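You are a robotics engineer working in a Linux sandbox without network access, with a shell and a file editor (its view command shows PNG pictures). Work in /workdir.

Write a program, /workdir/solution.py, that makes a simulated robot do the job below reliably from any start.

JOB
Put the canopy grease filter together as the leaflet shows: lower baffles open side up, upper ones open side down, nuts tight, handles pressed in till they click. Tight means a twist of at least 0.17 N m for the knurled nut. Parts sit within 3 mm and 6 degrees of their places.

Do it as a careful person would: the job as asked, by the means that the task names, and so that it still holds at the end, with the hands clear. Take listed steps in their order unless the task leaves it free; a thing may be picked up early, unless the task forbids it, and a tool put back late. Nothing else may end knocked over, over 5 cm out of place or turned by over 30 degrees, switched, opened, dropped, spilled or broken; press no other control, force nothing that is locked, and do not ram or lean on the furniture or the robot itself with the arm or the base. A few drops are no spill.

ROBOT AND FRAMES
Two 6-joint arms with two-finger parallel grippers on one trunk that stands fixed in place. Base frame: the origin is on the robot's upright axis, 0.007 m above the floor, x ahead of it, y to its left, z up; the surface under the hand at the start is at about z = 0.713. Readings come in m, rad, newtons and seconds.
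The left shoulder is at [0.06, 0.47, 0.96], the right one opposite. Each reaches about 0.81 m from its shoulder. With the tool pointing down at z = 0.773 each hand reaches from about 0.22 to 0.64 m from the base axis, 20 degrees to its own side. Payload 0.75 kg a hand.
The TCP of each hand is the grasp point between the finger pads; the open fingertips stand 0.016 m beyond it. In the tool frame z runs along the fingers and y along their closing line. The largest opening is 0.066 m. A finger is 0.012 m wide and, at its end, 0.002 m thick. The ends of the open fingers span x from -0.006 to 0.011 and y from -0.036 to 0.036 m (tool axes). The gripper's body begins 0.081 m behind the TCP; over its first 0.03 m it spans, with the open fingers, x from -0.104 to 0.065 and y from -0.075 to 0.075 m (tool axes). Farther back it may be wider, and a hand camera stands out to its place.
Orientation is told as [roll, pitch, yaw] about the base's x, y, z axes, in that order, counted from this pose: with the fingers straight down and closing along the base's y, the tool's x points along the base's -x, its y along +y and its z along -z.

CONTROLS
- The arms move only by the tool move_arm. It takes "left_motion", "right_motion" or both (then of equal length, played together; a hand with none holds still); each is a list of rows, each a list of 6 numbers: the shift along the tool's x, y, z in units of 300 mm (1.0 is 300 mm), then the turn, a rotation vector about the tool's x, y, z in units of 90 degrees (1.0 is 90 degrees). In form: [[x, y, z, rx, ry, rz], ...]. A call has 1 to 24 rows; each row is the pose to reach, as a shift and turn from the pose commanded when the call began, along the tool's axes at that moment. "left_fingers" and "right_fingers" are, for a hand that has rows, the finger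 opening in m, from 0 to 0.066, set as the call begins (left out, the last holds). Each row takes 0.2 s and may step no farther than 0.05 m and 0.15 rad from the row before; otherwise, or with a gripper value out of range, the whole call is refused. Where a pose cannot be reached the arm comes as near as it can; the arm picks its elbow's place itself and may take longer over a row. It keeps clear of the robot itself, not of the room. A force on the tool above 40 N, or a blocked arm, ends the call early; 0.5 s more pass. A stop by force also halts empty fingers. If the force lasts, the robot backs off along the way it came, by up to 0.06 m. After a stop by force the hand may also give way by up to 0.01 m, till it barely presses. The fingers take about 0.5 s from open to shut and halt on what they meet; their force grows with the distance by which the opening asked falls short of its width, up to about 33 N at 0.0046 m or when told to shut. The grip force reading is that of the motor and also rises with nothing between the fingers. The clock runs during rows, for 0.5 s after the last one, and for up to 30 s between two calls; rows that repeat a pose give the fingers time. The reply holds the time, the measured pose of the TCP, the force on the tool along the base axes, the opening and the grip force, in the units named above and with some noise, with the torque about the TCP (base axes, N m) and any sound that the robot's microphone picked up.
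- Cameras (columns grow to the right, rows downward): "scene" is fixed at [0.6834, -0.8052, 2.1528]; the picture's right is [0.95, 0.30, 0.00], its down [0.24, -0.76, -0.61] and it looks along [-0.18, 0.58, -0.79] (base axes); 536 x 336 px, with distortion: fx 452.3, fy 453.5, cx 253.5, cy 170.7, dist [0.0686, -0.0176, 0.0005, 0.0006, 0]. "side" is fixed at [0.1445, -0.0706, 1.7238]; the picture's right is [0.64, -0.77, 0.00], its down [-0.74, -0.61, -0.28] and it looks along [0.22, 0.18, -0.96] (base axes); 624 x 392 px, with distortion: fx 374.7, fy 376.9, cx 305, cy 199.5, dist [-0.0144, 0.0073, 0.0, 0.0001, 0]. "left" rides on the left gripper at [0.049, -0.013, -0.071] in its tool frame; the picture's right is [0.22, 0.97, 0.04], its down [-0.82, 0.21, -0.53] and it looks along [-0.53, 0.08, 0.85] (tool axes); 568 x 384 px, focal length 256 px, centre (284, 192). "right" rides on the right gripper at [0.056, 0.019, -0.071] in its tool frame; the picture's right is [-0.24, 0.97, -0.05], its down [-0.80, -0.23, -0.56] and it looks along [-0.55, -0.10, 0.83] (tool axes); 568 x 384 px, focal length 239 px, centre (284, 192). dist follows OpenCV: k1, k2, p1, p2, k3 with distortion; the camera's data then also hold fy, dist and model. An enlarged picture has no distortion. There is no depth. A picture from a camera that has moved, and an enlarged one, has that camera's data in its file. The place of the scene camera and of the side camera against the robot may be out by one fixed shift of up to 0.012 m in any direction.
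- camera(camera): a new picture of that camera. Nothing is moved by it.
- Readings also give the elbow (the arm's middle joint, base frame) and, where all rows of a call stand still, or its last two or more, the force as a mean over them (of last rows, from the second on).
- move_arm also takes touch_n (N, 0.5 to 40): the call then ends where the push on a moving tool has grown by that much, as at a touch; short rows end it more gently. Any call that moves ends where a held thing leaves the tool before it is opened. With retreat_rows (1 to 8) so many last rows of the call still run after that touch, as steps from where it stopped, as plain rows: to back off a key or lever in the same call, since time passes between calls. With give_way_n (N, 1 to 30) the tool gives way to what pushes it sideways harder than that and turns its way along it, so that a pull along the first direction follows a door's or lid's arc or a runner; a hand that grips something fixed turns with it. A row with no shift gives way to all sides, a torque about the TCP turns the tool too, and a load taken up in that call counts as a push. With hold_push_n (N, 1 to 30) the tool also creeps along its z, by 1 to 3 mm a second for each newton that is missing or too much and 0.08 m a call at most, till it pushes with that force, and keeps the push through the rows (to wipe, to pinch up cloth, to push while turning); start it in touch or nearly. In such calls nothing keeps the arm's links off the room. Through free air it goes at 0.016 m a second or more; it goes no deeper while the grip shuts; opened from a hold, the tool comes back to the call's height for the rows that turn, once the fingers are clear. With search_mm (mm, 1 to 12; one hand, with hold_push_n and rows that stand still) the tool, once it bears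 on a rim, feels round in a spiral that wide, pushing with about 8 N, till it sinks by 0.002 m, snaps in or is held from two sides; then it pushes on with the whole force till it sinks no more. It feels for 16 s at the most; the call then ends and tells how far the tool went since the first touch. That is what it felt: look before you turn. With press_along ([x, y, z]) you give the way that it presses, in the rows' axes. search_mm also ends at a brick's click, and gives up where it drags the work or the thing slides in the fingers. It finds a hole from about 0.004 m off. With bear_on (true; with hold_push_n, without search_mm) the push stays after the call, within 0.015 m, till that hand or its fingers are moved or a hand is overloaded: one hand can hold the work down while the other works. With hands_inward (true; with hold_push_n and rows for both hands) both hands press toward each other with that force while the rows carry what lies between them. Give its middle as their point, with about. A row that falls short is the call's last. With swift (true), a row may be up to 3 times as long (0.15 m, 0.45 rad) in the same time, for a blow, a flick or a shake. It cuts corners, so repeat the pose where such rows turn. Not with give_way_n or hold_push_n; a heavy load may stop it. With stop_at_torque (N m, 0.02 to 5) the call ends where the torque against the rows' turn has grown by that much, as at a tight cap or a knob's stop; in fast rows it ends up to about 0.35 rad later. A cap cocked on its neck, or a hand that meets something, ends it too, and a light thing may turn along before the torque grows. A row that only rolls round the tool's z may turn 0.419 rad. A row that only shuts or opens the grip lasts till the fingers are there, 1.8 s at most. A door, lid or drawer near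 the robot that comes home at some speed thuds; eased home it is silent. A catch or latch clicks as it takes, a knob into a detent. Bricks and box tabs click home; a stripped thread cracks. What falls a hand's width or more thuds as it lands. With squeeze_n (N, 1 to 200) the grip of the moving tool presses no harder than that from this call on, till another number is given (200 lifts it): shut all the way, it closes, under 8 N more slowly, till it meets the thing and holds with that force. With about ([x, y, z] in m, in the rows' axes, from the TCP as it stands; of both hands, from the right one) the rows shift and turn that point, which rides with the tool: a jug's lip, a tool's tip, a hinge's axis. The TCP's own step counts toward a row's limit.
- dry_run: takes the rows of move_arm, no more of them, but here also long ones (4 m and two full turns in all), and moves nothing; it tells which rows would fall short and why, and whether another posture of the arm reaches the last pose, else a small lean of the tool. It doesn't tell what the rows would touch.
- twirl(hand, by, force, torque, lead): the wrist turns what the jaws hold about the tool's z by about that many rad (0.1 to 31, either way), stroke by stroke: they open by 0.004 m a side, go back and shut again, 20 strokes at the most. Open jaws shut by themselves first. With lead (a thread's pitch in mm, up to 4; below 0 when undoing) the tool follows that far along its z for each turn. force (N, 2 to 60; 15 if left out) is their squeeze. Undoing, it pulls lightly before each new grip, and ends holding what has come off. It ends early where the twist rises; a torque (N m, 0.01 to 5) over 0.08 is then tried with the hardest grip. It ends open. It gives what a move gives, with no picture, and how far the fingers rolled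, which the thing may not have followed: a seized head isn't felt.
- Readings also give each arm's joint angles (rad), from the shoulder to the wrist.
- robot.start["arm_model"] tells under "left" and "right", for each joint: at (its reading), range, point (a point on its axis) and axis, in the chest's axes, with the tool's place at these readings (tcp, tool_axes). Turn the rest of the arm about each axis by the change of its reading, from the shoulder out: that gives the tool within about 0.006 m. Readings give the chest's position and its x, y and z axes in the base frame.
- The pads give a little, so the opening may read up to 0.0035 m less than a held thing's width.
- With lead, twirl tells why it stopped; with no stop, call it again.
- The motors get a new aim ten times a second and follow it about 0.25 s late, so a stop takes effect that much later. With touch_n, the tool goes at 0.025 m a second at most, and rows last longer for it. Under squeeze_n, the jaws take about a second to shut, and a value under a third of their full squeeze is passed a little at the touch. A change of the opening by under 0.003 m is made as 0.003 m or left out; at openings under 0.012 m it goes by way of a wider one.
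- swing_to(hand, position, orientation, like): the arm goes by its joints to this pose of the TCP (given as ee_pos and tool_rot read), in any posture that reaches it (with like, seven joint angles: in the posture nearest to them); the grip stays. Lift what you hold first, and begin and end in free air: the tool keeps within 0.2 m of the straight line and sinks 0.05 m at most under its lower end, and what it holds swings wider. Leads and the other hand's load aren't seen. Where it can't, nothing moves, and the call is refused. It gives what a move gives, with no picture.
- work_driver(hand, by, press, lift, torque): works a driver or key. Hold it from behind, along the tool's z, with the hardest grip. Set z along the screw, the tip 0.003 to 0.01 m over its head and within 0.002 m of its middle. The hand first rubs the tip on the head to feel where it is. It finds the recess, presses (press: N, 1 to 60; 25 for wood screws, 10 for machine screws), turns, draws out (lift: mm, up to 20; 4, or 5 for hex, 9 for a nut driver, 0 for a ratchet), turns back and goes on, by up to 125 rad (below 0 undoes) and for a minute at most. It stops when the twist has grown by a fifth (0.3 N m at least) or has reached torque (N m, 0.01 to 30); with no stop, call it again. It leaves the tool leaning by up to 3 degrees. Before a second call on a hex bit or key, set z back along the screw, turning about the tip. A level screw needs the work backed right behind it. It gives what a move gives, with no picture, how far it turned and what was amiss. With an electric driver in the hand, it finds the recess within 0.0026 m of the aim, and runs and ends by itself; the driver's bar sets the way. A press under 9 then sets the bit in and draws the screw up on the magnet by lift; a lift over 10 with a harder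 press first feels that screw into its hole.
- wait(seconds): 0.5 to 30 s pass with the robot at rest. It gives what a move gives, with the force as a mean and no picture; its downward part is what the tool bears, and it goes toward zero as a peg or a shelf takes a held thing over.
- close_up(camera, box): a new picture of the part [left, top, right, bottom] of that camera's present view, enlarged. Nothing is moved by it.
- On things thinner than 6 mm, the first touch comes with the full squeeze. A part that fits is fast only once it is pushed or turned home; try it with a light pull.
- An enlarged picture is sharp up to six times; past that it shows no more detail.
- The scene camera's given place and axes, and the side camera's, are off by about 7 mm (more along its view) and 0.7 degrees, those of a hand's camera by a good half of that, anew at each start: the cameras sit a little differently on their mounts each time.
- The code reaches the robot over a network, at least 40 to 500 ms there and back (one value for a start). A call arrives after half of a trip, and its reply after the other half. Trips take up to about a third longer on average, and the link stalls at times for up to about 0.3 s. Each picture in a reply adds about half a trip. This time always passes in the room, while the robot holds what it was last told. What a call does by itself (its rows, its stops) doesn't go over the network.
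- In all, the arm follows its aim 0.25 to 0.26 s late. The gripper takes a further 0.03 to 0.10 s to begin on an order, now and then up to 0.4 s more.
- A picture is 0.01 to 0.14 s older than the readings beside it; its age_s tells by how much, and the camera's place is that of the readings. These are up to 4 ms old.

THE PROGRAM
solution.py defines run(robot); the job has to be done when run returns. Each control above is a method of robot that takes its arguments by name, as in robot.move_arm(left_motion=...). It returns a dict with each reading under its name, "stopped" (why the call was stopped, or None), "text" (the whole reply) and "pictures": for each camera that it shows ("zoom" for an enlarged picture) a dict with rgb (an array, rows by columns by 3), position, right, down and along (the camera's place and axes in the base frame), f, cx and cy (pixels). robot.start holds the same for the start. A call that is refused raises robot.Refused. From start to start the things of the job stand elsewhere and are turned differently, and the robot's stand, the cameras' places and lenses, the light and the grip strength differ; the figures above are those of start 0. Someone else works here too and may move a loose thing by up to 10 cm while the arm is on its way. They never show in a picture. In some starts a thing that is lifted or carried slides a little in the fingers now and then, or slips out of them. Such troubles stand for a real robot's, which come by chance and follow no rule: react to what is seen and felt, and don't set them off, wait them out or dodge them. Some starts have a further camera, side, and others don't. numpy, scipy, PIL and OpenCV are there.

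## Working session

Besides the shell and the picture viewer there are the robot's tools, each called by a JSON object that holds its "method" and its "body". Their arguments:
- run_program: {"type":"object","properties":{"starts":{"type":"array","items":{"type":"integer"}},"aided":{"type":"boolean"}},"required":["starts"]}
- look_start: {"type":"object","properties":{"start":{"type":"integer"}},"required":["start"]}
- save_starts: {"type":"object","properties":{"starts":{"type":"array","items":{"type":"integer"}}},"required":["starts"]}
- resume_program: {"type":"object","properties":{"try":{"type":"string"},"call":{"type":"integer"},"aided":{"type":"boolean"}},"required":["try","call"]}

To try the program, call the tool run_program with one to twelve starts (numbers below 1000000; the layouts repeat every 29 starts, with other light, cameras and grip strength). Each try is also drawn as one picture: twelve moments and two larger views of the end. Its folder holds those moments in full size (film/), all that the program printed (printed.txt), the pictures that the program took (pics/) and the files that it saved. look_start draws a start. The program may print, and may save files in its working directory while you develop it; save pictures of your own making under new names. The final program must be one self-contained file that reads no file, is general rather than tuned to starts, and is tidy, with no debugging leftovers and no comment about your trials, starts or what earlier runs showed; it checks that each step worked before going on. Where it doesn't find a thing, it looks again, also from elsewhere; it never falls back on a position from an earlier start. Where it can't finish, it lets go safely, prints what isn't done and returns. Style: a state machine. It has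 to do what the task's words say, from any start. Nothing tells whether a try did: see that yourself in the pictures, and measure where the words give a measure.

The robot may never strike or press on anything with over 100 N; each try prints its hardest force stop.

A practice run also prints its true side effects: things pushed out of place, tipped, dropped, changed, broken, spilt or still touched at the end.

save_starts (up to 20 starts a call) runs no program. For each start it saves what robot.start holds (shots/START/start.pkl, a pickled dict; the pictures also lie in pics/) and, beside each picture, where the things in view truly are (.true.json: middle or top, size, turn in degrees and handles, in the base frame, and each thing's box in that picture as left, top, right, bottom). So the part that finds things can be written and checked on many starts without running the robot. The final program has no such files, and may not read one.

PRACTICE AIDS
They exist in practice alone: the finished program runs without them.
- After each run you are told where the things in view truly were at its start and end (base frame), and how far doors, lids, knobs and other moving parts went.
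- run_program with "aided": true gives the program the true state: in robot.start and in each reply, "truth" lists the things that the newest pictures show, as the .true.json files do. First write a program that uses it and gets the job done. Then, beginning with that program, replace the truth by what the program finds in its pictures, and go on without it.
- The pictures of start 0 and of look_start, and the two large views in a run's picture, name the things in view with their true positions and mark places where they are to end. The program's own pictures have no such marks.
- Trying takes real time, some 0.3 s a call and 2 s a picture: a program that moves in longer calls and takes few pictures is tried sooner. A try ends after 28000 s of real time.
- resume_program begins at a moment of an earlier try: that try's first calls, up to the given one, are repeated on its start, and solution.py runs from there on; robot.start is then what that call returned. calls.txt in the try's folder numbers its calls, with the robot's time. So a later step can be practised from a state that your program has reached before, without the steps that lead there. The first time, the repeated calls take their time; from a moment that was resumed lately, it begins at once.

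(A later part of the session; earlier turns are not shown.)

```bash
cd /workdir && ls && wc -l src/*.py && cat mk.sh mkf.sh && cat e5.py
```

```text
__pycache__
dev_head.py
dev_tail.py
dims.pkl
e0.py
e10.py
e11.py
e12.py
e3.py
e4.py
e5.py
e6.py
e7.py
e8.py
e9.py
ed.py
fitdims.py
g.sh
head.txt
lb.sh
lg.sh
lib0.py
lp.sh
mk.sh
mkf.sh
mkx.sh
mont.py
old
pics
resume.txt
runs
shots
show.py
showlog.py
solution.py
src
start0
sv.py
t13.py
t14.py
t15.py
t16.py
t17.py
t18.py
t19.py
t20.py
t21.py
t22.py
t23.py
t24.py
t25.py
t26.py
t27.py
t28.py
t29.py
t30.py
t31.py
t32.py
t33.py
t34.py
t35.py
t36.py
tmp
xarm.py
xbase.py
xcalls.py
xck.py
xcol.py
xcr.py
xcrop.py
xdims.py
xdrop.py
xdry.py
xfr.py
xh.py
xhd.py
xhf.py
xhl.py
xin.py
xkin.py
xld.py
xnd.py
xnut.py
xnut2.py
xpl.py
xplot.py
xrev.py
xsn.py
xth.py
xtxt.py
xv.py
   128 src/10_geom.py
   139 src/20_shape.py
    99 src/30_parts.py
   315 src/40_vision.py
   247 src/50_find.py
   316 src/55_table.py
   310 src/60_arm.py
   183 src/70_survey.py
   289 src/75_plan.py
   119 src/80_handle.py
   344 src/85_fit.py
   275 src/90_job.py
    10 src/95_run.py
  2774 total
cat dev_head.py src/*.py dev_tail.py e0.py "$@" > solution.py
cat head.txt src/*.py | grep -v '#dev$' > solution.py
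python -m py_compile solution.py; grep -n 'DEV\|#dev' solution.py; python -m pyflakes solution.py 2>/dev/null; wc solution.py
MORE = 2
def main(robot):
    J, state = begin(robot)
    J.__dict__.setdefault('setbacks', 0); J.__dict__.setdefault('moves', 0); J.views = J.views or []
    out = []; stop = len(J.table.fitted) + MORE if robot.start["t"] > 1 else 99
    while state:
        try: state = state()
        except (Trouble, robot.Refused) as t:
            out.append('%d %s' % (DEV['n'], ('DROP ' + J.part.kind) if 'slipped' in str(t) else str(t)[4:44])); state = J.after(t)
            if len(out) > 24 or J.setbacks > 7 or len(J.table.fitted) >= stop: state = J.report
        if len(J.table.fitted) >= stop and state and state.__name__ == 'choose': state = J.finish
        if state and state.__name__ in ('choose', 'review'): snap(); checkpoint(J, state)
    builtins.print('; '.join(out)); builtins.print('FITTED', len(J.table.fitted))
```

```bash
cd /workdir && cat src/85_fit.py
```

```text
# ---------------------------------------------------------------------------
# Fitting one part into the frame.
# ---------------------------------------------------------------------------

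FULL_ROLL = 2.8
THREAD_PITCH = 1 * MM
TIGHT = 0.17
SLIGHT_DOUBT = spread([0.6, 0.6, 0.4], [0.1, 0.1, 0.25])
TO_AND_FRO = np.array([np.sin(k * 8 * np.pi / 23) * rot_z(k * np.pi / 23)[:, 0] for k in range(1, 24)])


class Fitter(Handler):
    def sees_frame(self, view, guide=None, doubt=spread([2.5, 2.5, 0.7], [0.2, 0.2, 0.9])):
        """Finds where the assembly stands as seen from this view, and most exactly the guide in it; tells if it shows."""
        table, before = self.table, self.table.frame.pose
        unknown = Unknown(table.assembly, doubt)
        share, count = locate([view], table.assembly, unknown, table.parts, 500)
        fine = Unknown(table.assembly, spread(0.5, [0.1, 0.1, 0.2]))
        fit([view], [guide or table.frame], [fine], table.bodies, (2, 1, 0.7))
        print('frame', round(share, 2), count, unknown.total / SC, fine.total / SC, np.array(agreement([view], [guide or table.frame], table.bodies)))  #dev
        if share > 0.36 and count > 60:
            return True
        table.set_frame(before)
        return False

    def check_frame(self, view, **options):
        if not self.sees_frame(view, **options):
            raise Trouble("the frame is not where it was")

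    def look_round(self, points, views, count, arms=None):
        """Adds views of these points from other sides, and makes all agree on where the assembly stands."""
        frame, relative = self.table.frame, []
        for k in range(count):
            if k == len(views):
                views.append(self.look_at(points, arms=arms, heights=(0.1, 0.16), earlier=views))
            self.table.set_frame(frame.pose)
            self.check_frame(views[k])
            relative.append(inv(frame.pose) @ views[k].pose)
        self.table.set_frame(frame.pose)
        for view, place in zip(views, relative):
            view.pose = frame.pose @ place
        return views

    def find_perch(self, part, seat, step, views):
        """Finds which of the ways in which a long part may lie over this seat the views bear out best, and how well."""
        frame, bodies = self.table.frame, [*self.table.assembly, part]
        for view in views:
            locate([view], bodies, Unknown(view, spread([2.5, 2.5, 1], [0.3, 0.3, 0.9]), part.middle), self.table.parts, 500)
        cameras, results = [view.pose for view in views], []
        seated, *others = frame.pose @ perches(step, seat)
        others.sort(key=lambda place: -likeness(views, Body(part.kind, place), self.table.assembly, 2.0))
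        for part.pose in [seated, *others[:6]]:
            for view, camera in zip(views, cameras):
                view.pose = camera
            unknowns = [Unknown(part, spread([0.6, 0.6, 0.2], [1, 0.05, 0.2], part.pose[:3, :3]))]
            fit(views, bodies, unknowns + [Unknown(view, spread(1, 0.4), part.middle) for view in views], (), (2.5, 1.5, 1), 7.0)
            share = agreement(views, [part], bodies)[0]
            results.append((share + 2 * agreement(views, self.table.assembly, bodies)[0], share, part.pose))
        print('perch', np.array([r[0] for r in results]) - results[0][0])  #dev
        _, share, part.pose = max(results, key=lambda result: result[0])
        return share

    def lies_in_seat(self, part, seat, step, views):
        """Finds how a part lies that should be in this seat; tells whether it is."""
        part.pose = self.table.frame.pose @ seat
        if part.kind in ("nut", "handle"):
            doubt = spread([0.8, 0.5, 2], [0.5, 0.5, 0.1] if part.kind == "nut" else [2, 0.7, 0.2], part.pose[:3, :3])
            share, _ = locate(views, [part], Unknown(part, doubt), self.table.bodies, 500)
        else:
            share = self.find_perch(part, seat, step, views)
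        print('inspect', part.kind, round(share, 2), 0, self.misfit(part, seat).ravel() / MM, round(part.pose[2, 1] / DEG, 1))  #dev
        return share > (0.36 if part.kind == "nut" else 0.48) and self.has_entered(part, seat, step)

    def has_entered(self, part, seat, step):
        misfit = self.misfit(part, seat)
        return norm(misfit[:, :2]).max() < 3 * MM and misfit[:, 2].max() < step.allowance and part.pose[2, 2] * seat[2, 2] > 0.98

    def misfit(self, part, seat):
        """For each end of a part, how far it is from its seat, along the frame's axes."""
        ends = np.outer(SIDES, [part.shape.high[0] * (part.kind != "nut"), 0, 0])
        return apply(inv(self.table.frame.pose) @ part.pose, ends) - apply(seat, ends)

    def look_past(self, arm, place, targets):
        """Goes to the pose nearest to this one from which the load hides none of one of these groups of points."""
        shifts = grid((-0.13, -0.13), (0.13, 0.13), 0, 0.015)
        lens = copy.copy(arm.lens)
        lens.pose, lens.free = place @ arm.mount, arm.unmasked(arm.lens, arm.opening)
        back = arm.grasp @ inv(place)
        points = targets - shifts[:, None, None]
        seen = lens.shows(lens.project(points), 25)
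        seen &= ~arm.load.shape.hides(apply(back, points.reshape(-1, 3)), apply(back, lens.pose[:3, 3])).reshape(seen.shape)
        cost = (20 * (1 - seen.mean(2)) + 30 * norm(points - lens.pose[:3, 3]).mean(2)).min(1) + 20 * norm(shifts)
        cost += self.effort(arm, pose(shifts) @ place, arm.load, 8 * MM)
        cost[self.table.room(apply(inv(back), arm.load.shape.corners) + shifts[:, None]).min(1) < 10 * MM] = np.inf
        self.travel(arm, shifted(place, shifts[cost.argmin()] * np.isfinite(cost.min())))
        DEV['tag'] = 'past'  #dev
        return arm.look()

    def line_up(self, arm, **options):
        """Finds the load and the assembly in one picture."""
        DEV['tag'] = 'over'  #dev
        view = arm.look()
        self.check_load(arm, view)
        self.check_frame(view, **options)

    def height_over(self, arm, seat):
        """Looks how far over the seat the higher end of the load is."""
        print('lower', DEV['settle'], self.misfit(arm.load, seat).ravel() / MM, arm.push)  #dev
        DEV['tag'] = 'in'  #dev
        self.check_load(arm, arm.look())
        print('   in', self.misfit(arm.load, seat).ravel() / MM)  #dev
        return self.misfit(arm.load, seat)[:, 2].max()

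    def lay_baffle(self, arm, seat, step):
        """Dips one end of the baffle between its guides, slides it to the wall and lowers the other."""
        part, frame = arm.load, self.table.frame
        half, low = part.shape.high[0], step.entry / 4
        slope = (step.entry + 7 * MM - low) / (2 * half)
        stages = [(5, step.entry + 5 * MM, slope), (5, low, slope), (-2, low, slope), (-3.5, low, 0), (0, step.release, 0)]
        ways = []
        for end in SIDES:
            hinge = pose([end * half, 0, apply(seat, part.shape.corners)[:, 2].min()])
            ways.append([hinge @ pose([-end * back * MM, 0, height], rot_y(end * tilt)) @ inv(hinge) @ seat
                         for back, height, tilt in stages])
        first, *rest = min(ways, key=lambda way: self.effort(arm, frame.pose @ way[2:3] @ arm.grasp, part, 0)[0])
        self.travel(arm, frame.pose @ raised(first, 8 * MM) @ arm.grasp)
        for _ in range(4):
            self.line_up(arm)
            arm.move(frame.pose @ first @ arm.grasp, pace=0.006, rest=1)
            arm.settle(frame.pose @ first @ arm.grasp, (1.5, 1.5), apply(inv(arm.pose), part.core[[0, -1]]))
            arm.move(*frame.pose @ rest @ arm.grasp, pace=0.003, rest=1)
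            if self.height_over(arm, seat) < step.release + 5 * MM:
                return
            arm.move(raised(arm.pose, step.entry), frame.pose @ raised(first, 8 * MM) @ arm.grasp, pace=0.008, rest=1)
        raise Trouble("the baffle does not go in")

    def find_holes(self, arm, seat, step):
        """Bears down lightly and, if need be, stirs; tells whether both ends have gone on."""
        touch = self.table.frame.pose @ raised(seat, step.entry - MM) @ arm.grasp
        arm.touch_down(touch, 5 * MM)
        for radius in (0, 2 * MM, 3.2 * MM):
            if radius:
                arm.move(*arm.dipped(pose(radius * TO_AND_FRO) @ touch, 5 * MM), rest=1)
            if self.height_over(arm, seat) < step.entry - 2.5 * MM:
                return True
            if np.ptp(self.misfit(arm.load, seat)[:, 2]) > 10 * MM:
                break
        return False

    def sink(self, arm, seat, step):
        """Takes the load down the studs. If it catches on the way, it is jiggled between loose fingers."""
        frame = self.table.frame
        for height in np.arange(step.release, step.entry - 9 * MM, 7 * MM)[::-1]:
            arm.move(frame.pose @ raised(seat, height) @ arm.grasp, pace=0.004, rest=1)
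            print('sink', self.misfit(arm.load, seat).ravel() / MM, arm.push)  #dev
            reached = self.misfit(arm.load, seat)[:, 2].mean()
            if reached > height + 5 * MM or arm.push > BEARING:
                break
        place = frame.pose @ raised(seat, max(reached, step.release)) @ arm.grasp
        arm.move(place, rest=3, fingers=arm.opening + 3.5 * MM)
        if reached > 2 * step.release:
            arm.move(*pose(3.5 * MM * TO_AND_FRO) @ place, rest=1)

    def thread_on(self, arm, seat, step):
        """Lowers a comb or strip over its two studs."""
        frame, part = self.table.frame, arm.load
        studs = np.array([[(end * STUD_Y + x, y, step.entry / MM) for x in (-12, 12) for y in (-12, 0, 12)] for end in SIDES]) * MM
        for _ in range(4):
            self.table.set_frame(frame.pose)
            above = frame.pose @ raised(seat, step.entry + 16 * MM) @ arm.grasp
            self.check_frame(self.look_past(arm, above, apply(frame.pose @ seat, studs)))
            arm.move(*self.route(arm, frame.pose @ raised(seat, step.entry + 12 * MM) @ arm.grasp), rest=1)
            self.line_up(arm, doubt=SLIGHT_DOUBT)
            if self.find_holes(arm, seat, step):
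                return self.sink(arm, seat, step)
            arm.rise(step.entry + 10 * MM - self.misfit(part, seat)[:, 2].min())
            if arm.leeway(frame.pose @ raised(seat, step.release) @ arm.grasp) < 0:
                break
        raise Trouble(f"the {part.kind} does not go on")

    def find_pins(self, arm, seat, strip):
        """Finds the held handle from its own hand's picture and the idle hand's, which shows pins and holes."""
        table, handle = self.table, arm.load
        fingers = Body("fingers", arm.pose, finger_shape(arm.opening, FINGER))
        DEV['tag'] = 'pins'  #dev
        own = arm.look()
        seen = self.sees_frame(own, strip)
        field = np.array(list(itertools.product((-70, 0, 70), (-40, 0, 40), (-20, 45)))) * MM
        side = self.watch(self.other(arm), apply(table.frame.pose @ seat, field))
        share, _ = locate([side], table.assembly, Unknown(side, spread(6, 0.5), handle.middle), [handle, fingers])
        print('  side', round(share, 2), _)  #dev
        if share < 0.4 and not seen:
            raise Trouble("the frame is not where it was")
        if share < 0.4:
            return self.check_load(arm, own)
        fit([side], [strip], [Unknown(side, spread(0.5, 0.1), handle.middle)], [*table.bodies, fingers], (2, 1, 0.7))
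        results = []
        for scale in (0.25, 1, 2):
            handle.pose = arm.pose @ inv(arm.grasp)
            unknown = Unknown(handle, scale ** 2 * spread([2.5, 0.8, 2.5], [6, 6, 1.5], arm.pose[:3, :3]), arm.tip)
            results.append((locate([own, side], [handle], unknown, [strip, fingers], 3000, 3)[0], handle.pose))
            if results[-1][0] > 0.78 - 0.1 * scale:
                break
        share, place = max(results, key=lambda result: result[0])
        if share < 0.4:
            return self.check_load(arm, own)
        print('  pins', np.array([r[0] for r in results]), step_between(np.eye(4), arm.grasp @ inv(arm.pose) @ place) / SC, (apply(inv(table.frame.pose @ seat) @ place, np.array([[-35, 0, -6.6], [35, 0, -6.6]]) * MM) / MM - [[-35, 0, 0], [35, 0, 0]]).ravel())  #dev
        handle.pose, arm.grasp = place, inv(place) @ arm.pose

    def set_handle(self, arm, seat, step):
        """Sets the pins down on the strip, corrected each time by what they missed their holes by, till they go in."""
        frame, fitted, handle = self.table.frame, self.table.fitted, arm.load
        strip = min((body for body in fitted if body.kind == "strip"), key=lambda body: norm((fitted[body] - seat)[:3, 3]))
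        self.travel(arm, frame.pose @ raised(seat, step.entry + 12 * MM) @ arm.grasp)
        self.find_pins(arm, seat, strip)
        drift = np.zeros(6)
        for attempt in range(9):
            scatter = attempt * RANDOM.normal(size=6) * [0.1 * MM, 0.1 * MM, 0, 0, 0, 0.1 * DEG]
            touch = frame.pose @ stepped(raised(seat, step.entry), scatter - drift) @ arm.grasp
            if arm.leeway(touch) < 0:
                break
            arm.touch_down(touch, 5 * MM)
            self.find_pins(arm, seat, strip)
            misfit = self.misfit(handle, seat)
            if np.clip(step.entry - misfit[:, 2].max() + 0.3 * MM, 0, 2.5 * MM) > max(norm(misfit[:, :2]).max(), 0.7 * MM):
                return
            drift += np.clip(step_between(seat, inv(frame.pose) @ handle.pose), -0.03, 0.03) * [0.5, 0.5, 0, 0, 0, 0.5]
            drift[:2] = np.clip(drift[:2], -2.5 * MM, 2.5 * MM)
        raise Trouble("the handle's pins don't find their holes")

    def start_nut(self, arm, seat, step):
        """Sets the nut on its stud, turns it, and tries with a light pull whether the thread has taken."""
        frame, nut = self.table.frame, arm.load

        def over(height):
            tool = pose(apply(frame.pose, seat[:3, 3]), DOWN)
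            tool = tool @ pose(rotation=rot_z(-FULL_ROLL - arm.inverse(tool)[5]))
            return shifted(tool, height * UP - tool[:3, :3] @ inv(arm.grasp)[:3, 3])

        self.travel(arm, over(step.entry + 24 * MM))
        for _ in range(4):
            DEV['tag'] = 'over'  #dev
            self.check_frame(arm.look())
            view = arm.look(apply(frame.pose, seat[:3, 3]) + 20 * MM * UP, 2.0)
            self.check_load(arm, view)
            self.check_frame(view, doubt=spread(0.4, 0.1))
            if not centred(arm.grasp[None])[0]:
                raise Rethink("the nut sits askew in the fingers")
            arm.touch_down(over(step.entry), 4.5 * MM)
            print('on', DEV['settle'], self.misfit(nut, seat)[0] / MM, arm.push)  #dev
            arm.roll(2 * FULL_ROLL)
            print('rolled', self.misfit(nut, seat)[0] / MM)  #dev
            at_rest = arm.pose
            arm.move(arm.dipped(at_rest, -8 * MM), pace=0.004, rest=1)
            print('pulled', self.misfit(nut, seat)[0] / MM, arm.push)  #dev
            DEV['tag'] = 'in'  #dev
            view = arm.look(nut.middle, 1.5)
            self.check_load(arm, view)
            self.check_frame(view)
            print('seen', self.misfit(nut, seat)[0] / MM)  #dev
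            *aside, height = self.misfit(nut, seat)[0]
            if norm(aside) < 5 * MM and height < step.allowance:
                return arm.move(at_rest)
            arm.roll(-FULL_ROLL - 0.1 - arm.joints[5])
            arm.move(raised(arm.pose, 10 * MM), over(step.entry + 24 * MM), pace=0.005, rest=1)
        raise Trouble("the nut does not take the thread")

    def regrip_nut(self, arm, nut, seat, aside=0.0):
        """Opens the hand, turns it back and takes the nut again, so far aside of the tool's axis."""
        frame = self.table.frame
        arm.move(raised(arm.pose, MM), rest=1, fingers=34 * MM)
        arm.roll(-FULL_ROLL - arm.joints[5])
        DEV['tag'] = 'nut'  #dev
        view = arm.look(nut.middle, 1.5)
        self.check_frame(view, doubt=spread([1.5, 1.5, 0.4], [0.1, 0.1, 0.7]))
        stud = apply(frame.pose, seat[:3, 3])[:2]
        nut.pose = pose([*stud, nut.pose[2, 3]])
        unknown = Unknown(nut, spread(1.2, 0.1))
        share, _ = locate([view], [nut], unknown, tries=500)
        sight = nut.middle - view.pose[:3, 3]
        nut.pose = shifted(nut.pose, 0.6 * sight * ((stud - nut.pose[:2, 3]) @ sight[:2]) / (sight[:2] @ sight[:2]))
        print('nut', round(share, 2), unknown.total[:3] / MM, self.misfit(nut, seat)[0] / MM)  #dev
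        if share < 0.4:
            raise Trouble("the nut is not on its stud")
        place = pose(nut.pose[:3, 3] + (TIP[2] + 4.5 * MM) * UP, levelled(arm.pose[:3, :3])) @ pose([-aside, 0, 0])
        arm.settle(place, (1, 1.2), tries=3)
        arm.move(rest=1, fingers=0)
        if abs(arm.opening - 22 * MM) > 2.5 * MM:
            raise Trouble("the nut is not between the fingers")

    def pull_tight(self, arm, friction):
        """Turns on in small steps; tells whether the twist has risen well past what is asked."""
        twists = []
        while arm.joints[5] < FULL_ROLL + 0.1 and len(twists) < 20:
            arm.roll(0.035)
            twists.append(arm.twist - friction)
            if np.greater(twists, 1.55 * TIGHT).sum() > 1 or np.greater(twists, 1.2 * TIGHT).sum() > 5:
                print('tight', np.array(twists), friction, arm.opening)  #dev
                return True
        print('loose', np.array(twists), friction)  #dev
        return False

    def tighten(self, arm, nut, seat):
        """Runs the nut down stroke by stroke, slowly toward the end, and pulls it tight in the middle of the pads."""
        arm.load, frictions = None, []
        for _ in range(16):
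            self.regrip_nut(arm, nut, seat)
            turns_left = self.misfit(nut, seat)[0, 2] / THREAD_PITCH
            arm.roll(0.2)
            frictions.append(arm.twist)
            friction = np.clip(np.median(frictions), 0.05, 0.15)
            if arm.twist > friction + 0.1 or arm.roll(2 * FULL_ROLL - 0.2, 0.4 if turns_left > 1.2 else 0.12, stop_at_torque=0.1):
                self.regrip_nut(arm, nut, seat, 0.8 * TIP[0])
                if self.pull_tight(arm, friction):
                    loosen_test(self, arm, nut, seat, friction)  #dev
                    if min(turns_left, self.misfit(nut, seat)[0, 2] / THREAD_PITCH) > 3:
                        raise Trouble("the nut binds before it is down")
                    return
            else:
                nut.pose = raised(nut.pose, -0.8 * THREAD_PITCH)
        raise Trouble("the nut does not come tight")

    def press(self, arm):
        """Presses down harder and harder till something snaps in; tells whether it did."""
        start = place = arm.pose
        while not arm.load.clicked:
            if arm.push > 33 or start[2, 3] - place[2, 3] > 40 * MM:
                arm.move(start, pace=0.006)
                return False
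            place = shifted(place, (start - arm.pose)[:3, 3] * [0.7, 0.7, 0] - 2.5 * MM * UP)
            arm.move(place, pace=0.002, rest=1)
            st(arm, arm.load.clicked)  #dev
        arm.move(raised(arm.pose, -4 * MM), pace=0.006)
        return arm.load.clicked

    def click_in(self, arm, seat, step):
        for _ in range(3):
            if self.press(arm):
                return
            self.lift(arm)
            self.set_handle(arm, seat, step)
        raise Trouble("the handle does not click")
```

```bash
cd /workdir && cat src/90_job.py src/95_run.py src/80_handle.py head.txt
```

```text
# ---------------------------------------------------------------------------
# The job, as a state machine. Each state is a method that returns the next.
# ---------------------------------------------------------------------------

MOST_SETBACKS, MOST_MOVES = 12, 40


def facing(part, step):
    """1 if a part lies as the step wants it, 0 on its side, -1 the other way up."""
    return face_up(part) @ step.seats[0][2, :3]


def needs_turning(part, step):
    return facing(part, step) < (0 if part.kind == "handle" else 1)


class Job(Fitter):
    def __init__(self, robot):
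        super().__init__(robot)
        self.step = self.arm = self.part = self.seat = None
        self.setbacks = self.moves = 0

    def free_seats(self, step):
        return np.array([seat for seat in step.seats
                         if all(norm(seat[:3, 3] - taken[:3, 3]) > 3 * MM for taken in self.table.fitted.values())])

    def goals(self, step):
        """The poses in the frame at which a part of this step may be let go."""
        return pose(step.release * UP) @ turned_seats(step.kind, self.free_seats(step))

    def entered_seat(self, part):
        """The free seat in which a part lies, or into which it only has to be turned or pressed."""
        seats = turned_seats(part.kind, self.free_seats(self.step)) if self.step and part.kind == self.step.kind else []
        return next((seat for seat in seats if self.has_entered(part, seat, self.step)), None)

    def wanted(self):
        """The loose parts that the present step can use; of the baffles, those that need the least turning."""
        parts = self.table.of_kind(self.step.kind)
        if self.step.kind != "baffle":
            return parts
        best = max([facing(part, self.step) for part in parts] + [0 if self.table.missing("baffle") else -1])
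        return [part for part in parts if facing(part, self.step) == best]

    def onward(self, arm, part, grasps):
        """For each grasp, what it costs to go on with the part: to turn it over, or to bring it to a seat."""
        step = next((step for step in STEPS if step.kind == part.kind and len(self.free_seats(step))), None)
        if step is None:
            return np.zeros(len(grasps))
        if needs_turning(part, step):
            return np.where(tilts(part, grasps, step.seats[0][2, :3]).any(1), 0, np.inf)
        return self.seat_efforts(arm, part, grasps, self.goals(step)).min(0)

    def prepare(self):
        self.find_frame()
        self.calibrate()
        self.survey()
        return self.choose

    def choose(self):
        table = self.table
        table.set_frame(table.frame.pose)
        self.step = next((step for step in STEPS if len(self.free_seats(step))), None)
        self.moves += 1
        if self.moves > MOST_MOVES:
            return self.finish
        if self.step is None:
            return self.verify
        for part in table.parts:
            if self.entered_seat(part) is not None:
                self.part, self.seat = part, self.entered_seat(part)
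                return self.regrip if part.kind in ("nut", "handle") else self.inspect
        parts = self.wanted()
        strays = [part for part in table.parts if table.beside_frame(part.core).min() < 0]
        if strays and not set(strays) & set(parts):
            self.part = min(strays, key=lambda part: part.kind != "block")
            return self.clear
        if self.step.kind in ("comb", "strip") and self.moves < 5:
            for self.part in table.of_kind("nut"):
                if self.cramped(self.part) and np.isfinite(self.best_grasp(self.part)[0]):
                    return self.clear
        if self.step.kind == "nut" and not any(self.can_turn(arm, table.frame.pose @ self.goals(self.step)).any() for arm in self.arms):
            return self.pull_frame
        parts = [part for part in parts if part in strays] or parts
        if not parts:
            raise Trouble(f"there is no part left for the {self.step.name}")
        costs = np.array([np.inf if self.piled_on(part) else self.best_grasp(part, self.onward)[0] for part in parts])
        hardest_first = self.step.kind in ("nut", "handle")
        self.part = parts[np.where(np.isfinite(costs), -costs if hardest_first else costs, 100 + RANDOM.random(len(parts))).argmin()]
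        return self.fetch if np.isfinite(costs.min()) else self.make_room

    def make_room(self):
        """Frees a part that no hand can take: drags it, or moves what is in the way."""
        blocked = self.part
        for self.part in self.piled_on(blocked) + [blocked] + self.obstacles(blocked):
            if not self.piled_on(self.part) and np.isfinite(self.best_grasp(self.part)[0]):
                return self.clear
            cost, *how = self.best_drag(self.part)
            print('== drag', self.part.kind, self.part.middle[:2], cost)  #dev
            if np.isfinite(cost):
                self.drag(self.part, *how)
                return self.review
        self.part = blocked
        self.misses.append(blocked.pose)
        raise (Rethink if len(self.misses) <= 4 else Trouble)(f"no hand can get at the {blocked.kind}")

    def clear(self):
        cost, arm, grasp = self.best_grasp(self.part, self.aside_efforts)
        print('== clear', self.part.kind, cost)  #dev
        if self.piled_on(self.part) or not np.isfinite(cost):
            return self.make_room
        self.take(arm, self.part, grasp)
        self.lift(arm)
        self.put_down(arm, self.best_spot(arm, self.onward))
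        return self.review if self.part.kind == "handle" else self.choose

    def pull_frame(self):
        table = self.table
        arm, baffle, grasp, shift, in_the_way = self.best_pull(self.free_seats(self.step))
        print('== pull', arm.name, shift / MM, [p.kind for p in in_the_way])  #dev
        if in_the_way:
            self.part = min(in_the_way, key=lambda part: part.kind != "block")
            return self.clear
        self.part = table.frame
        self.check_frame(self.hover(arm, baffle.pose @ grasp))
        self.grip(arm, baffle, grasp)
        start = arm.pose
        arm.move(shifted(start, shift - MM * UP), pace=0.006, rest=1)
        table.set_frame(arm.pose @ inv(start) @ table.frame.pose)
        self.let_go(arm)
        self.check_frame(self.look_at(table.frame.skin, arms=[arm]), doubt=spread([3, 3, 0.7], [0.2, 0.2, 3]))
        return self.choose

    def fetch(self):
        cost, self.arm, grasp = self.best_grasp(self.part, self.onward)
        print('== fetch', self.step.name, round(cost, 2), self.arm.name, self.part.middle[:2], apply(grasp, TIP) / MM, grasp[:3, 2])  #dev
        self.take(self.arm, self.part, grasp)
        self.lift(self.arm)
        return self.turn_over if needs_turning(self.part, self.step) else self.bring

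    def change_grip(self):
        """Puts the part down where it can be taken in a better way."""
        self.put_down(self.arm, self.best_spot(self.arm, self.onward))
        return self.choose

    def turn_over(self):
        tilt = tilts(self.part, self.arm.grasp[None], self.step.seats[0][2, :3])[0]
        print('== turn', face_up(self.part), tilt)  #dev
        if not tilt.any():
            return self.change_grip
        self.put_down(self.arm, self.best_spot(self.arm, up=tilt))
        return self.review

    def bring(self):
        arm, step, goals = self.arm, self.step, self.goals(self.step)
        places = self.table.frame.pose @ goals
        cost = self.seat_efforts(arm, arm.load, arm.grasp[None], goals)[:, 0]
        cost += 0.1 * np.abs(arm.inverse(places @ arm.grasp) - arm.joints).max(1)
        cost += 3 * norm(places[:, :3, 3] - arm.tip) if step.kind == "nut" else -0.5 * norm(places[:, :3, 3] - arm.shoulder)
        if not np.isfinite(cost.min()):
            return self.change_grip
        self.seat = raised(goals[cost.argmin()], -step.release)
        ways = {"baffle": self.lay_baffle, "nut": self.start_nut, "handle": self.set_handle}
        ways.get(step.kind, self.thread_on)(arm, self.seat, step)
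        if step.kind == "nut" or step.kind == "handle" and abs(apply(arm.grasp, TIP)[0]) < 15 * MM:
            return self.fasten
        self.let_go(arm)
        return self.inspect

    def inspect(self):
        """Looks from three sides how the part lies that was let go in the frame."""
        DEV['tag'] = 'inspect'  #dev
        views = self.look_round(self.part.skin, [], 3, self.arm and [self.arm])
        if not self.lies_in_seat(self.part, self.seat, self.step, views):
            raise Trouble(f"the {self.part.kind} does not lie in its seat")
        return self.regrip if self.part.kind == "handle" else self.tick_off

    def regrip(self):
        """Takes hold of a nut or handle that stands in its seat but isn't fast yet."""
        part = self.part
        cost, self.arm, grasp = self.best_grasp(part)
        if not np.isfinite(cost):
            raise Trouble(f"the {part.kind} can't be reached in its seat")
        self.take(self.arm, part, grasp)
        return self.fasten

    def fasten(self):
        if self.part.kind == "nut":
            self.tighten(self.arm, self.part, self.seat)
        else:
            self.click_in(self.arm, self.seat, self.step)
        self.let_go(self.arm)
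        if self.part.kind == "handle" and not self.part.clicked:
            raise Trouble("the handle has popped out again")
        return self.tick_off

    def tick_off(self):
        self.table.parts.remove(self.part)
        self.table.fitted[self.part] = self.seat
        self.setbacks = self.moves = 0
        self.misses.clear()
        return self.choose

    def verify(self):
        """Looks whether all nuts and handles are still in their seats; any that isn't is done again."""
        table = self.table
        DEV['tag'] = 'verify'  #dev
        views = self.look_round(table.frame.skin, [], 5)
        for step in STEPS[-2:]:
            for part, seat in list(table.fitted.items()):
                if part.kind == step.kind and not self.lies_in_seat(part, seat, step, views):
                    del table.fitted[part]
                    table.parts.append(part)
                    self.step, self.part = step, part
                    raise Trouble(f"a {part.kind} is not in its seat")
        return self.finish

    def after(self, trouble):
        """The state to go on with when a step has not worked."""
        print(f"Setback: {trouble}")
        if isinstance(trouble, Rethink):
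            return self.change_grip if self.arm and self.arm.load else self.choose
        self.setbacks += 1
        if self.setbacks > MOST_SETBACKS + 3:
            return self.report
        return self.free_hands if self.table.area is not None or self.setbacks > 3 else self.prepare

    def free_hands(self):
        for arm in self.arms:
            if arm.load and self.entered_seat(arm.load) is None:
                arm.rise(15 * MM)
                try:
                    spot = self.best_spot(arm)
                except Trouble:
                    self.unload(arm)
                else:
                    self.put_down(arm, spot)
            elif arm.tip[2] < self.table.level + 0.1:
                self.let_go(arm)
        return self.review if self.setbacks <= MOST_SETBACKS and self.table.area is not None else self.finish

    def guesses(self):
        """Where a part may be without having fallen: where it was left, in a free seat, or on its way into one."""
        step = self.step or STEPS[0]
        guesses = [Body(step.kind, self.table.frame.pose @ place) for seat in self.free_seats(step) for place in perches(step, seat)]
        return guesses + [Body(self.part.kind, self.part.pose)] if self.part else guesses

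    def review(self):
        """Looks anew at how things lie, round the last part worked on and then ever farther out."""
        table, views, part = self.table, [], self.part or self.table.frame
        if part in table.parts:
            table.parts.remove(part)
        points = grid(WORK_LOW + [0.015, 0.04], WORK_HIGH - 0.04, table.level + 0.02, 0.03)
        points = points[table.room(points) > 0]
        apart = norm((points[:, None] - part.skin)[..., :2]).min(1)
        DEV['tag'] = 'review'  #dev
        for stage, reach in enumerate((0.05, 0.13, 0.25, 1, 1)):
            near = points[apart < apart.min() + reach]
            self.sweep(views, near, self.arms, 5 + int(5 * reach), 2.5)
            print('review', reach, len(views))  #dev
            table.update(views, near.min(0)[:2] - 0.06, near.max(0)[:2] + 0.06, self.guesses(), 0.07 * (reach < 1))
            if not any(map(table.missing, KIT)) and stage >= self.setbacks // 3:
                break
        self.check_faces(views)
        return self.choose

    def finish(self):
        for arm in self.arms:
            self.park(arm)
        return self.report

    def report(self):
        undone = [f"{len(self.free_seats(step))} of the {step.name}" for step in STEPS if len(self.free_seats(step))]
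        print("Not done: " + ", ".join(undone) if undone else "The filter is put together.")


def run(robot):
    job = Job(robot)
    state = job.prepare
    while state:
        try:
            state = state()
        except (Trouble, robot.Refused) as trouble:
            state = job.after(trouble)


# ---------------------------------------------------------------------------
# Handling one part: taking it and putting it down.
# ---------------------------------------------------------------------------

class Handler(Planner):
    def hover(self, arm, place):
        """Looks at what the fingers would take at this pose, from just over it."""
        self.travel(arm, raised(place, 45 * MM * place[2, 2] ** 2), fingers=WIDE_OPEN)
        DEV['tag'] = 'pick'  #dev
        return arm.look()

    def grip(self, arm, part, grasp):
        width = width_in(part, grasp)
        place = part.pose @ grasp
        room = self.table.clearance(place, width, self.with_riders(part))
        gap = np.clip(room / 2, 1.5 * MM, min(6 * MM, (WIDE_OPEN - width) / 2))
        above = raised(place, part.top_near(apply(place, TIP)) - apply(place, TIP)[2] + 8 * MM)
        arm.move(above, pace=0.012, rest=1, fingers=width + 2 * gap)
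        arm.settle(above, (min(gap / MM / 2, 1 if part.kind == "nut" else 2), 3))
        a = DEV['settle']  #dev
        arm.move(place, pace=0.006, rest=1)
        arm.settle(place, (1 if part.kind in ("nut", "handle") else 3, 1), tries=3)
        self.misses.append(place)
        if arm.miss(place, [TIP]).max() > 5 * MM:
            print('missed', step_between(place, arm.pose) / SC, arm.push)  #dev
            raise Trouble(f"the fingers don't get round the {part.kind}")
        arm.move(rest=1, fingers=0)
        print('take', arm.name, part.kind, 'room', round(room / MM, 1), a, DEV['settle'], 'w', arm.opening / MM, arm.push, step_between(place, arm.pose) / SC)  #dev
        if not -4.5 * MM < arm.opening - width < 2.5 * MM:
            arm.move(rest=1, fingers=arm.opening + 2 * gap)
            raise Trouble(f"the {part.kind} is not between the fingers")
        self.misses.pop()
        across = place[:3, 1]
        arm.grasp = inv(shifted(part.pose, across * (across @ (arm.tip - apply(place, TIP))))) @ arm.pose

    def take(self, arm, part, grasp):
        view = self.hover(arm, part.pose @ grasp)
        if not self.table.confirm(part, [view]):
            self.misses.append(part.pose @ grasp)
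            raise Trouble(f"the {part.kind} is not where it was")
        if part.kind == "nut" and abs(part.pose[2, 2]) > 0.95 and self.table.shows_collar(view, part) == part.upright:
            part.pose = flipped(part)
            raise Rethink("the nut lies on its other face")
        if part.kind == "strip": print('holes', [arm.look(apply(part.pose, np.array([x, 0, 8]) * MM), 6).n for x in (-35, 35)])  #dev
        if not np.isfinite(self.effort(arm, (part.pose @ grasp)[None], part, 1.5 * MM, play=0)[0]):
            raise Rethink(f"the {part.kind} can't be taken that way")
        self.grip(arm, part, grasp)
        part.riders = {rider: inv(part.pose) @ rider.pose for rider in self.with_riders(part)[1:]}
        arm.load = part

    def lift(self, arm):
        arm.rise(25 * MM)
        arm.load.clicked = False
        self.check_load(arm, arm.look())

    def find_load(self, arm, view):
        """Finds how the part sits in the fingers: as before, unless the view clearly shows that it slid."""
        part, before, results = arm.load, arm.grasp, []
        for handicap, shift, twist, enough in ((0, [1, 0.3, 0.4], [0.5, 0.4, 0.3], 0.9), (0.06, [3, 0.4, 2.5], [3, 4, 1], 0.55),
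                                               (0.12, [10, 0.6, 4], [5, 12, 2], 0)):
            part.pose = arm.pose @ inv(before)
            doubt = spread(shift, np.multiply(twist, 0.3 if part.kind in ("nut", "handle") else 1), arm.pose[:3, :3])
            share, _ = locate([view], [part], Unknown(part, doubt, arm.tip), part.riders, 300 * shift[0] + 200)
            ends = 0.35 * likeness([view], part, ()) if part.kind == "baffle" else 0
            results.append((share - handicap, ends, part.pose))
            if share > enough:
                break
        share, _, place = max(results, key=lambda result: result[0] + result[1])
        part.move_to(place if share > 0.35 else arm.pose @ inv(before))
        arm.grasp = inv(part.pose) @ arm.pose
        print('load', np.array([r[0] for r in results]), _, step_between(np.eye(4), before @ inv(arm.grasp)) / SC)  #dev
        return share > 0.25

    def check_load(self, arm, view):
        if not self.find_load(arm, view):
            raise Trouble(f"the {arm.load.kind} does not show in the fingers")

    def let_go(self, arm):
        arm.load = None
        arm.move(rest=2, fingers=max(arm.opening + 10 * MM, 20 * MM))
        arm.rise(35 * MM, -arm.pose[:3, 2])

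    def put_down(self, arm, spot):
        part = arm.load
        self.travel(arm, raised(spot @ arm.grasp, 14 * MM))
        DEV['tag'] = 'put'  #dev
        self.find_load(arm, arm.look())
        arm.settle(raised(spot @ arm.grasp, 12 * MM), (3, 2.5))
        arm.move(spot @ arm.grasp, pace=0.005, rest=1)
        arm.settle(spot @ arm.grasp, (5, 2), tries=1)
        part.move_to(pose([*part.pose[:2, 3], spot[2, 3]], spot[:3, :3]))
        self.let_go(arm)

    def drag(self, part, arm, place, shift):
        """Bears lightly on a part with the shut fingertips and slides it."""
        bearing = inv(part.pose) @ place
        self.misses.append(place)
        if not self.table.confirm(part, [self.hover(arm, place)]):
            raise Trouble(f"the {part.kind} is not where it was")
        place = part.pose @ bearing
        arm.move(raised(place, 16 * MM), pace=0.012, rest=1, fingers=0)
        depth = min(4 + 3 * len(self.misses), 13) * MM
        arm.touch_down(place, depth)
        start = arm.tip
        arm.move(arm.dipped(shifted(place, shift), depth), pace=0.004, rest=1)
        print('dragged', shift / MM, (arm.tip - start) / MM, arm.push)  #dev
        part.pose = shifted(part.pose, (arm.tip - start) * [1, 1, 0])
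        arm.rise(35 * MM)

    def unload(self, arm):
        """Lowers the load onto whatever is under it and lets go."""
        drops = np.arange(0, 0.3, 2 * MM)
        points = arm.load.skin - drops[:, None, None] * UP
        room = np.minimum(self.table.distance(points, [arm.load, *arm.load.riders]), points[..., 2] - self.table.level)
        arm.load = None
        arm.move(raised(arm.pose, -drops[(room.min(1) < 2 * MM).argmax()]), pace=0.006, rest=1)
        self.let_go(arm)
"""Puts the canopy grease filter together.

The leaflet's order is: five lower baffles open side up, two combs, four upper baffles open side
down, two clamp strips, four knurled nuts, two handles. Parts are found by fitting their shapes to
the edges in the hand cameras' pictures. The job is a state machine (class Job): each part is
chosen, fetched, brought to its seat, and then inspected or fastened before it is ticked off. After
any setback the hands are freed and the table is looked over again.
"""
```

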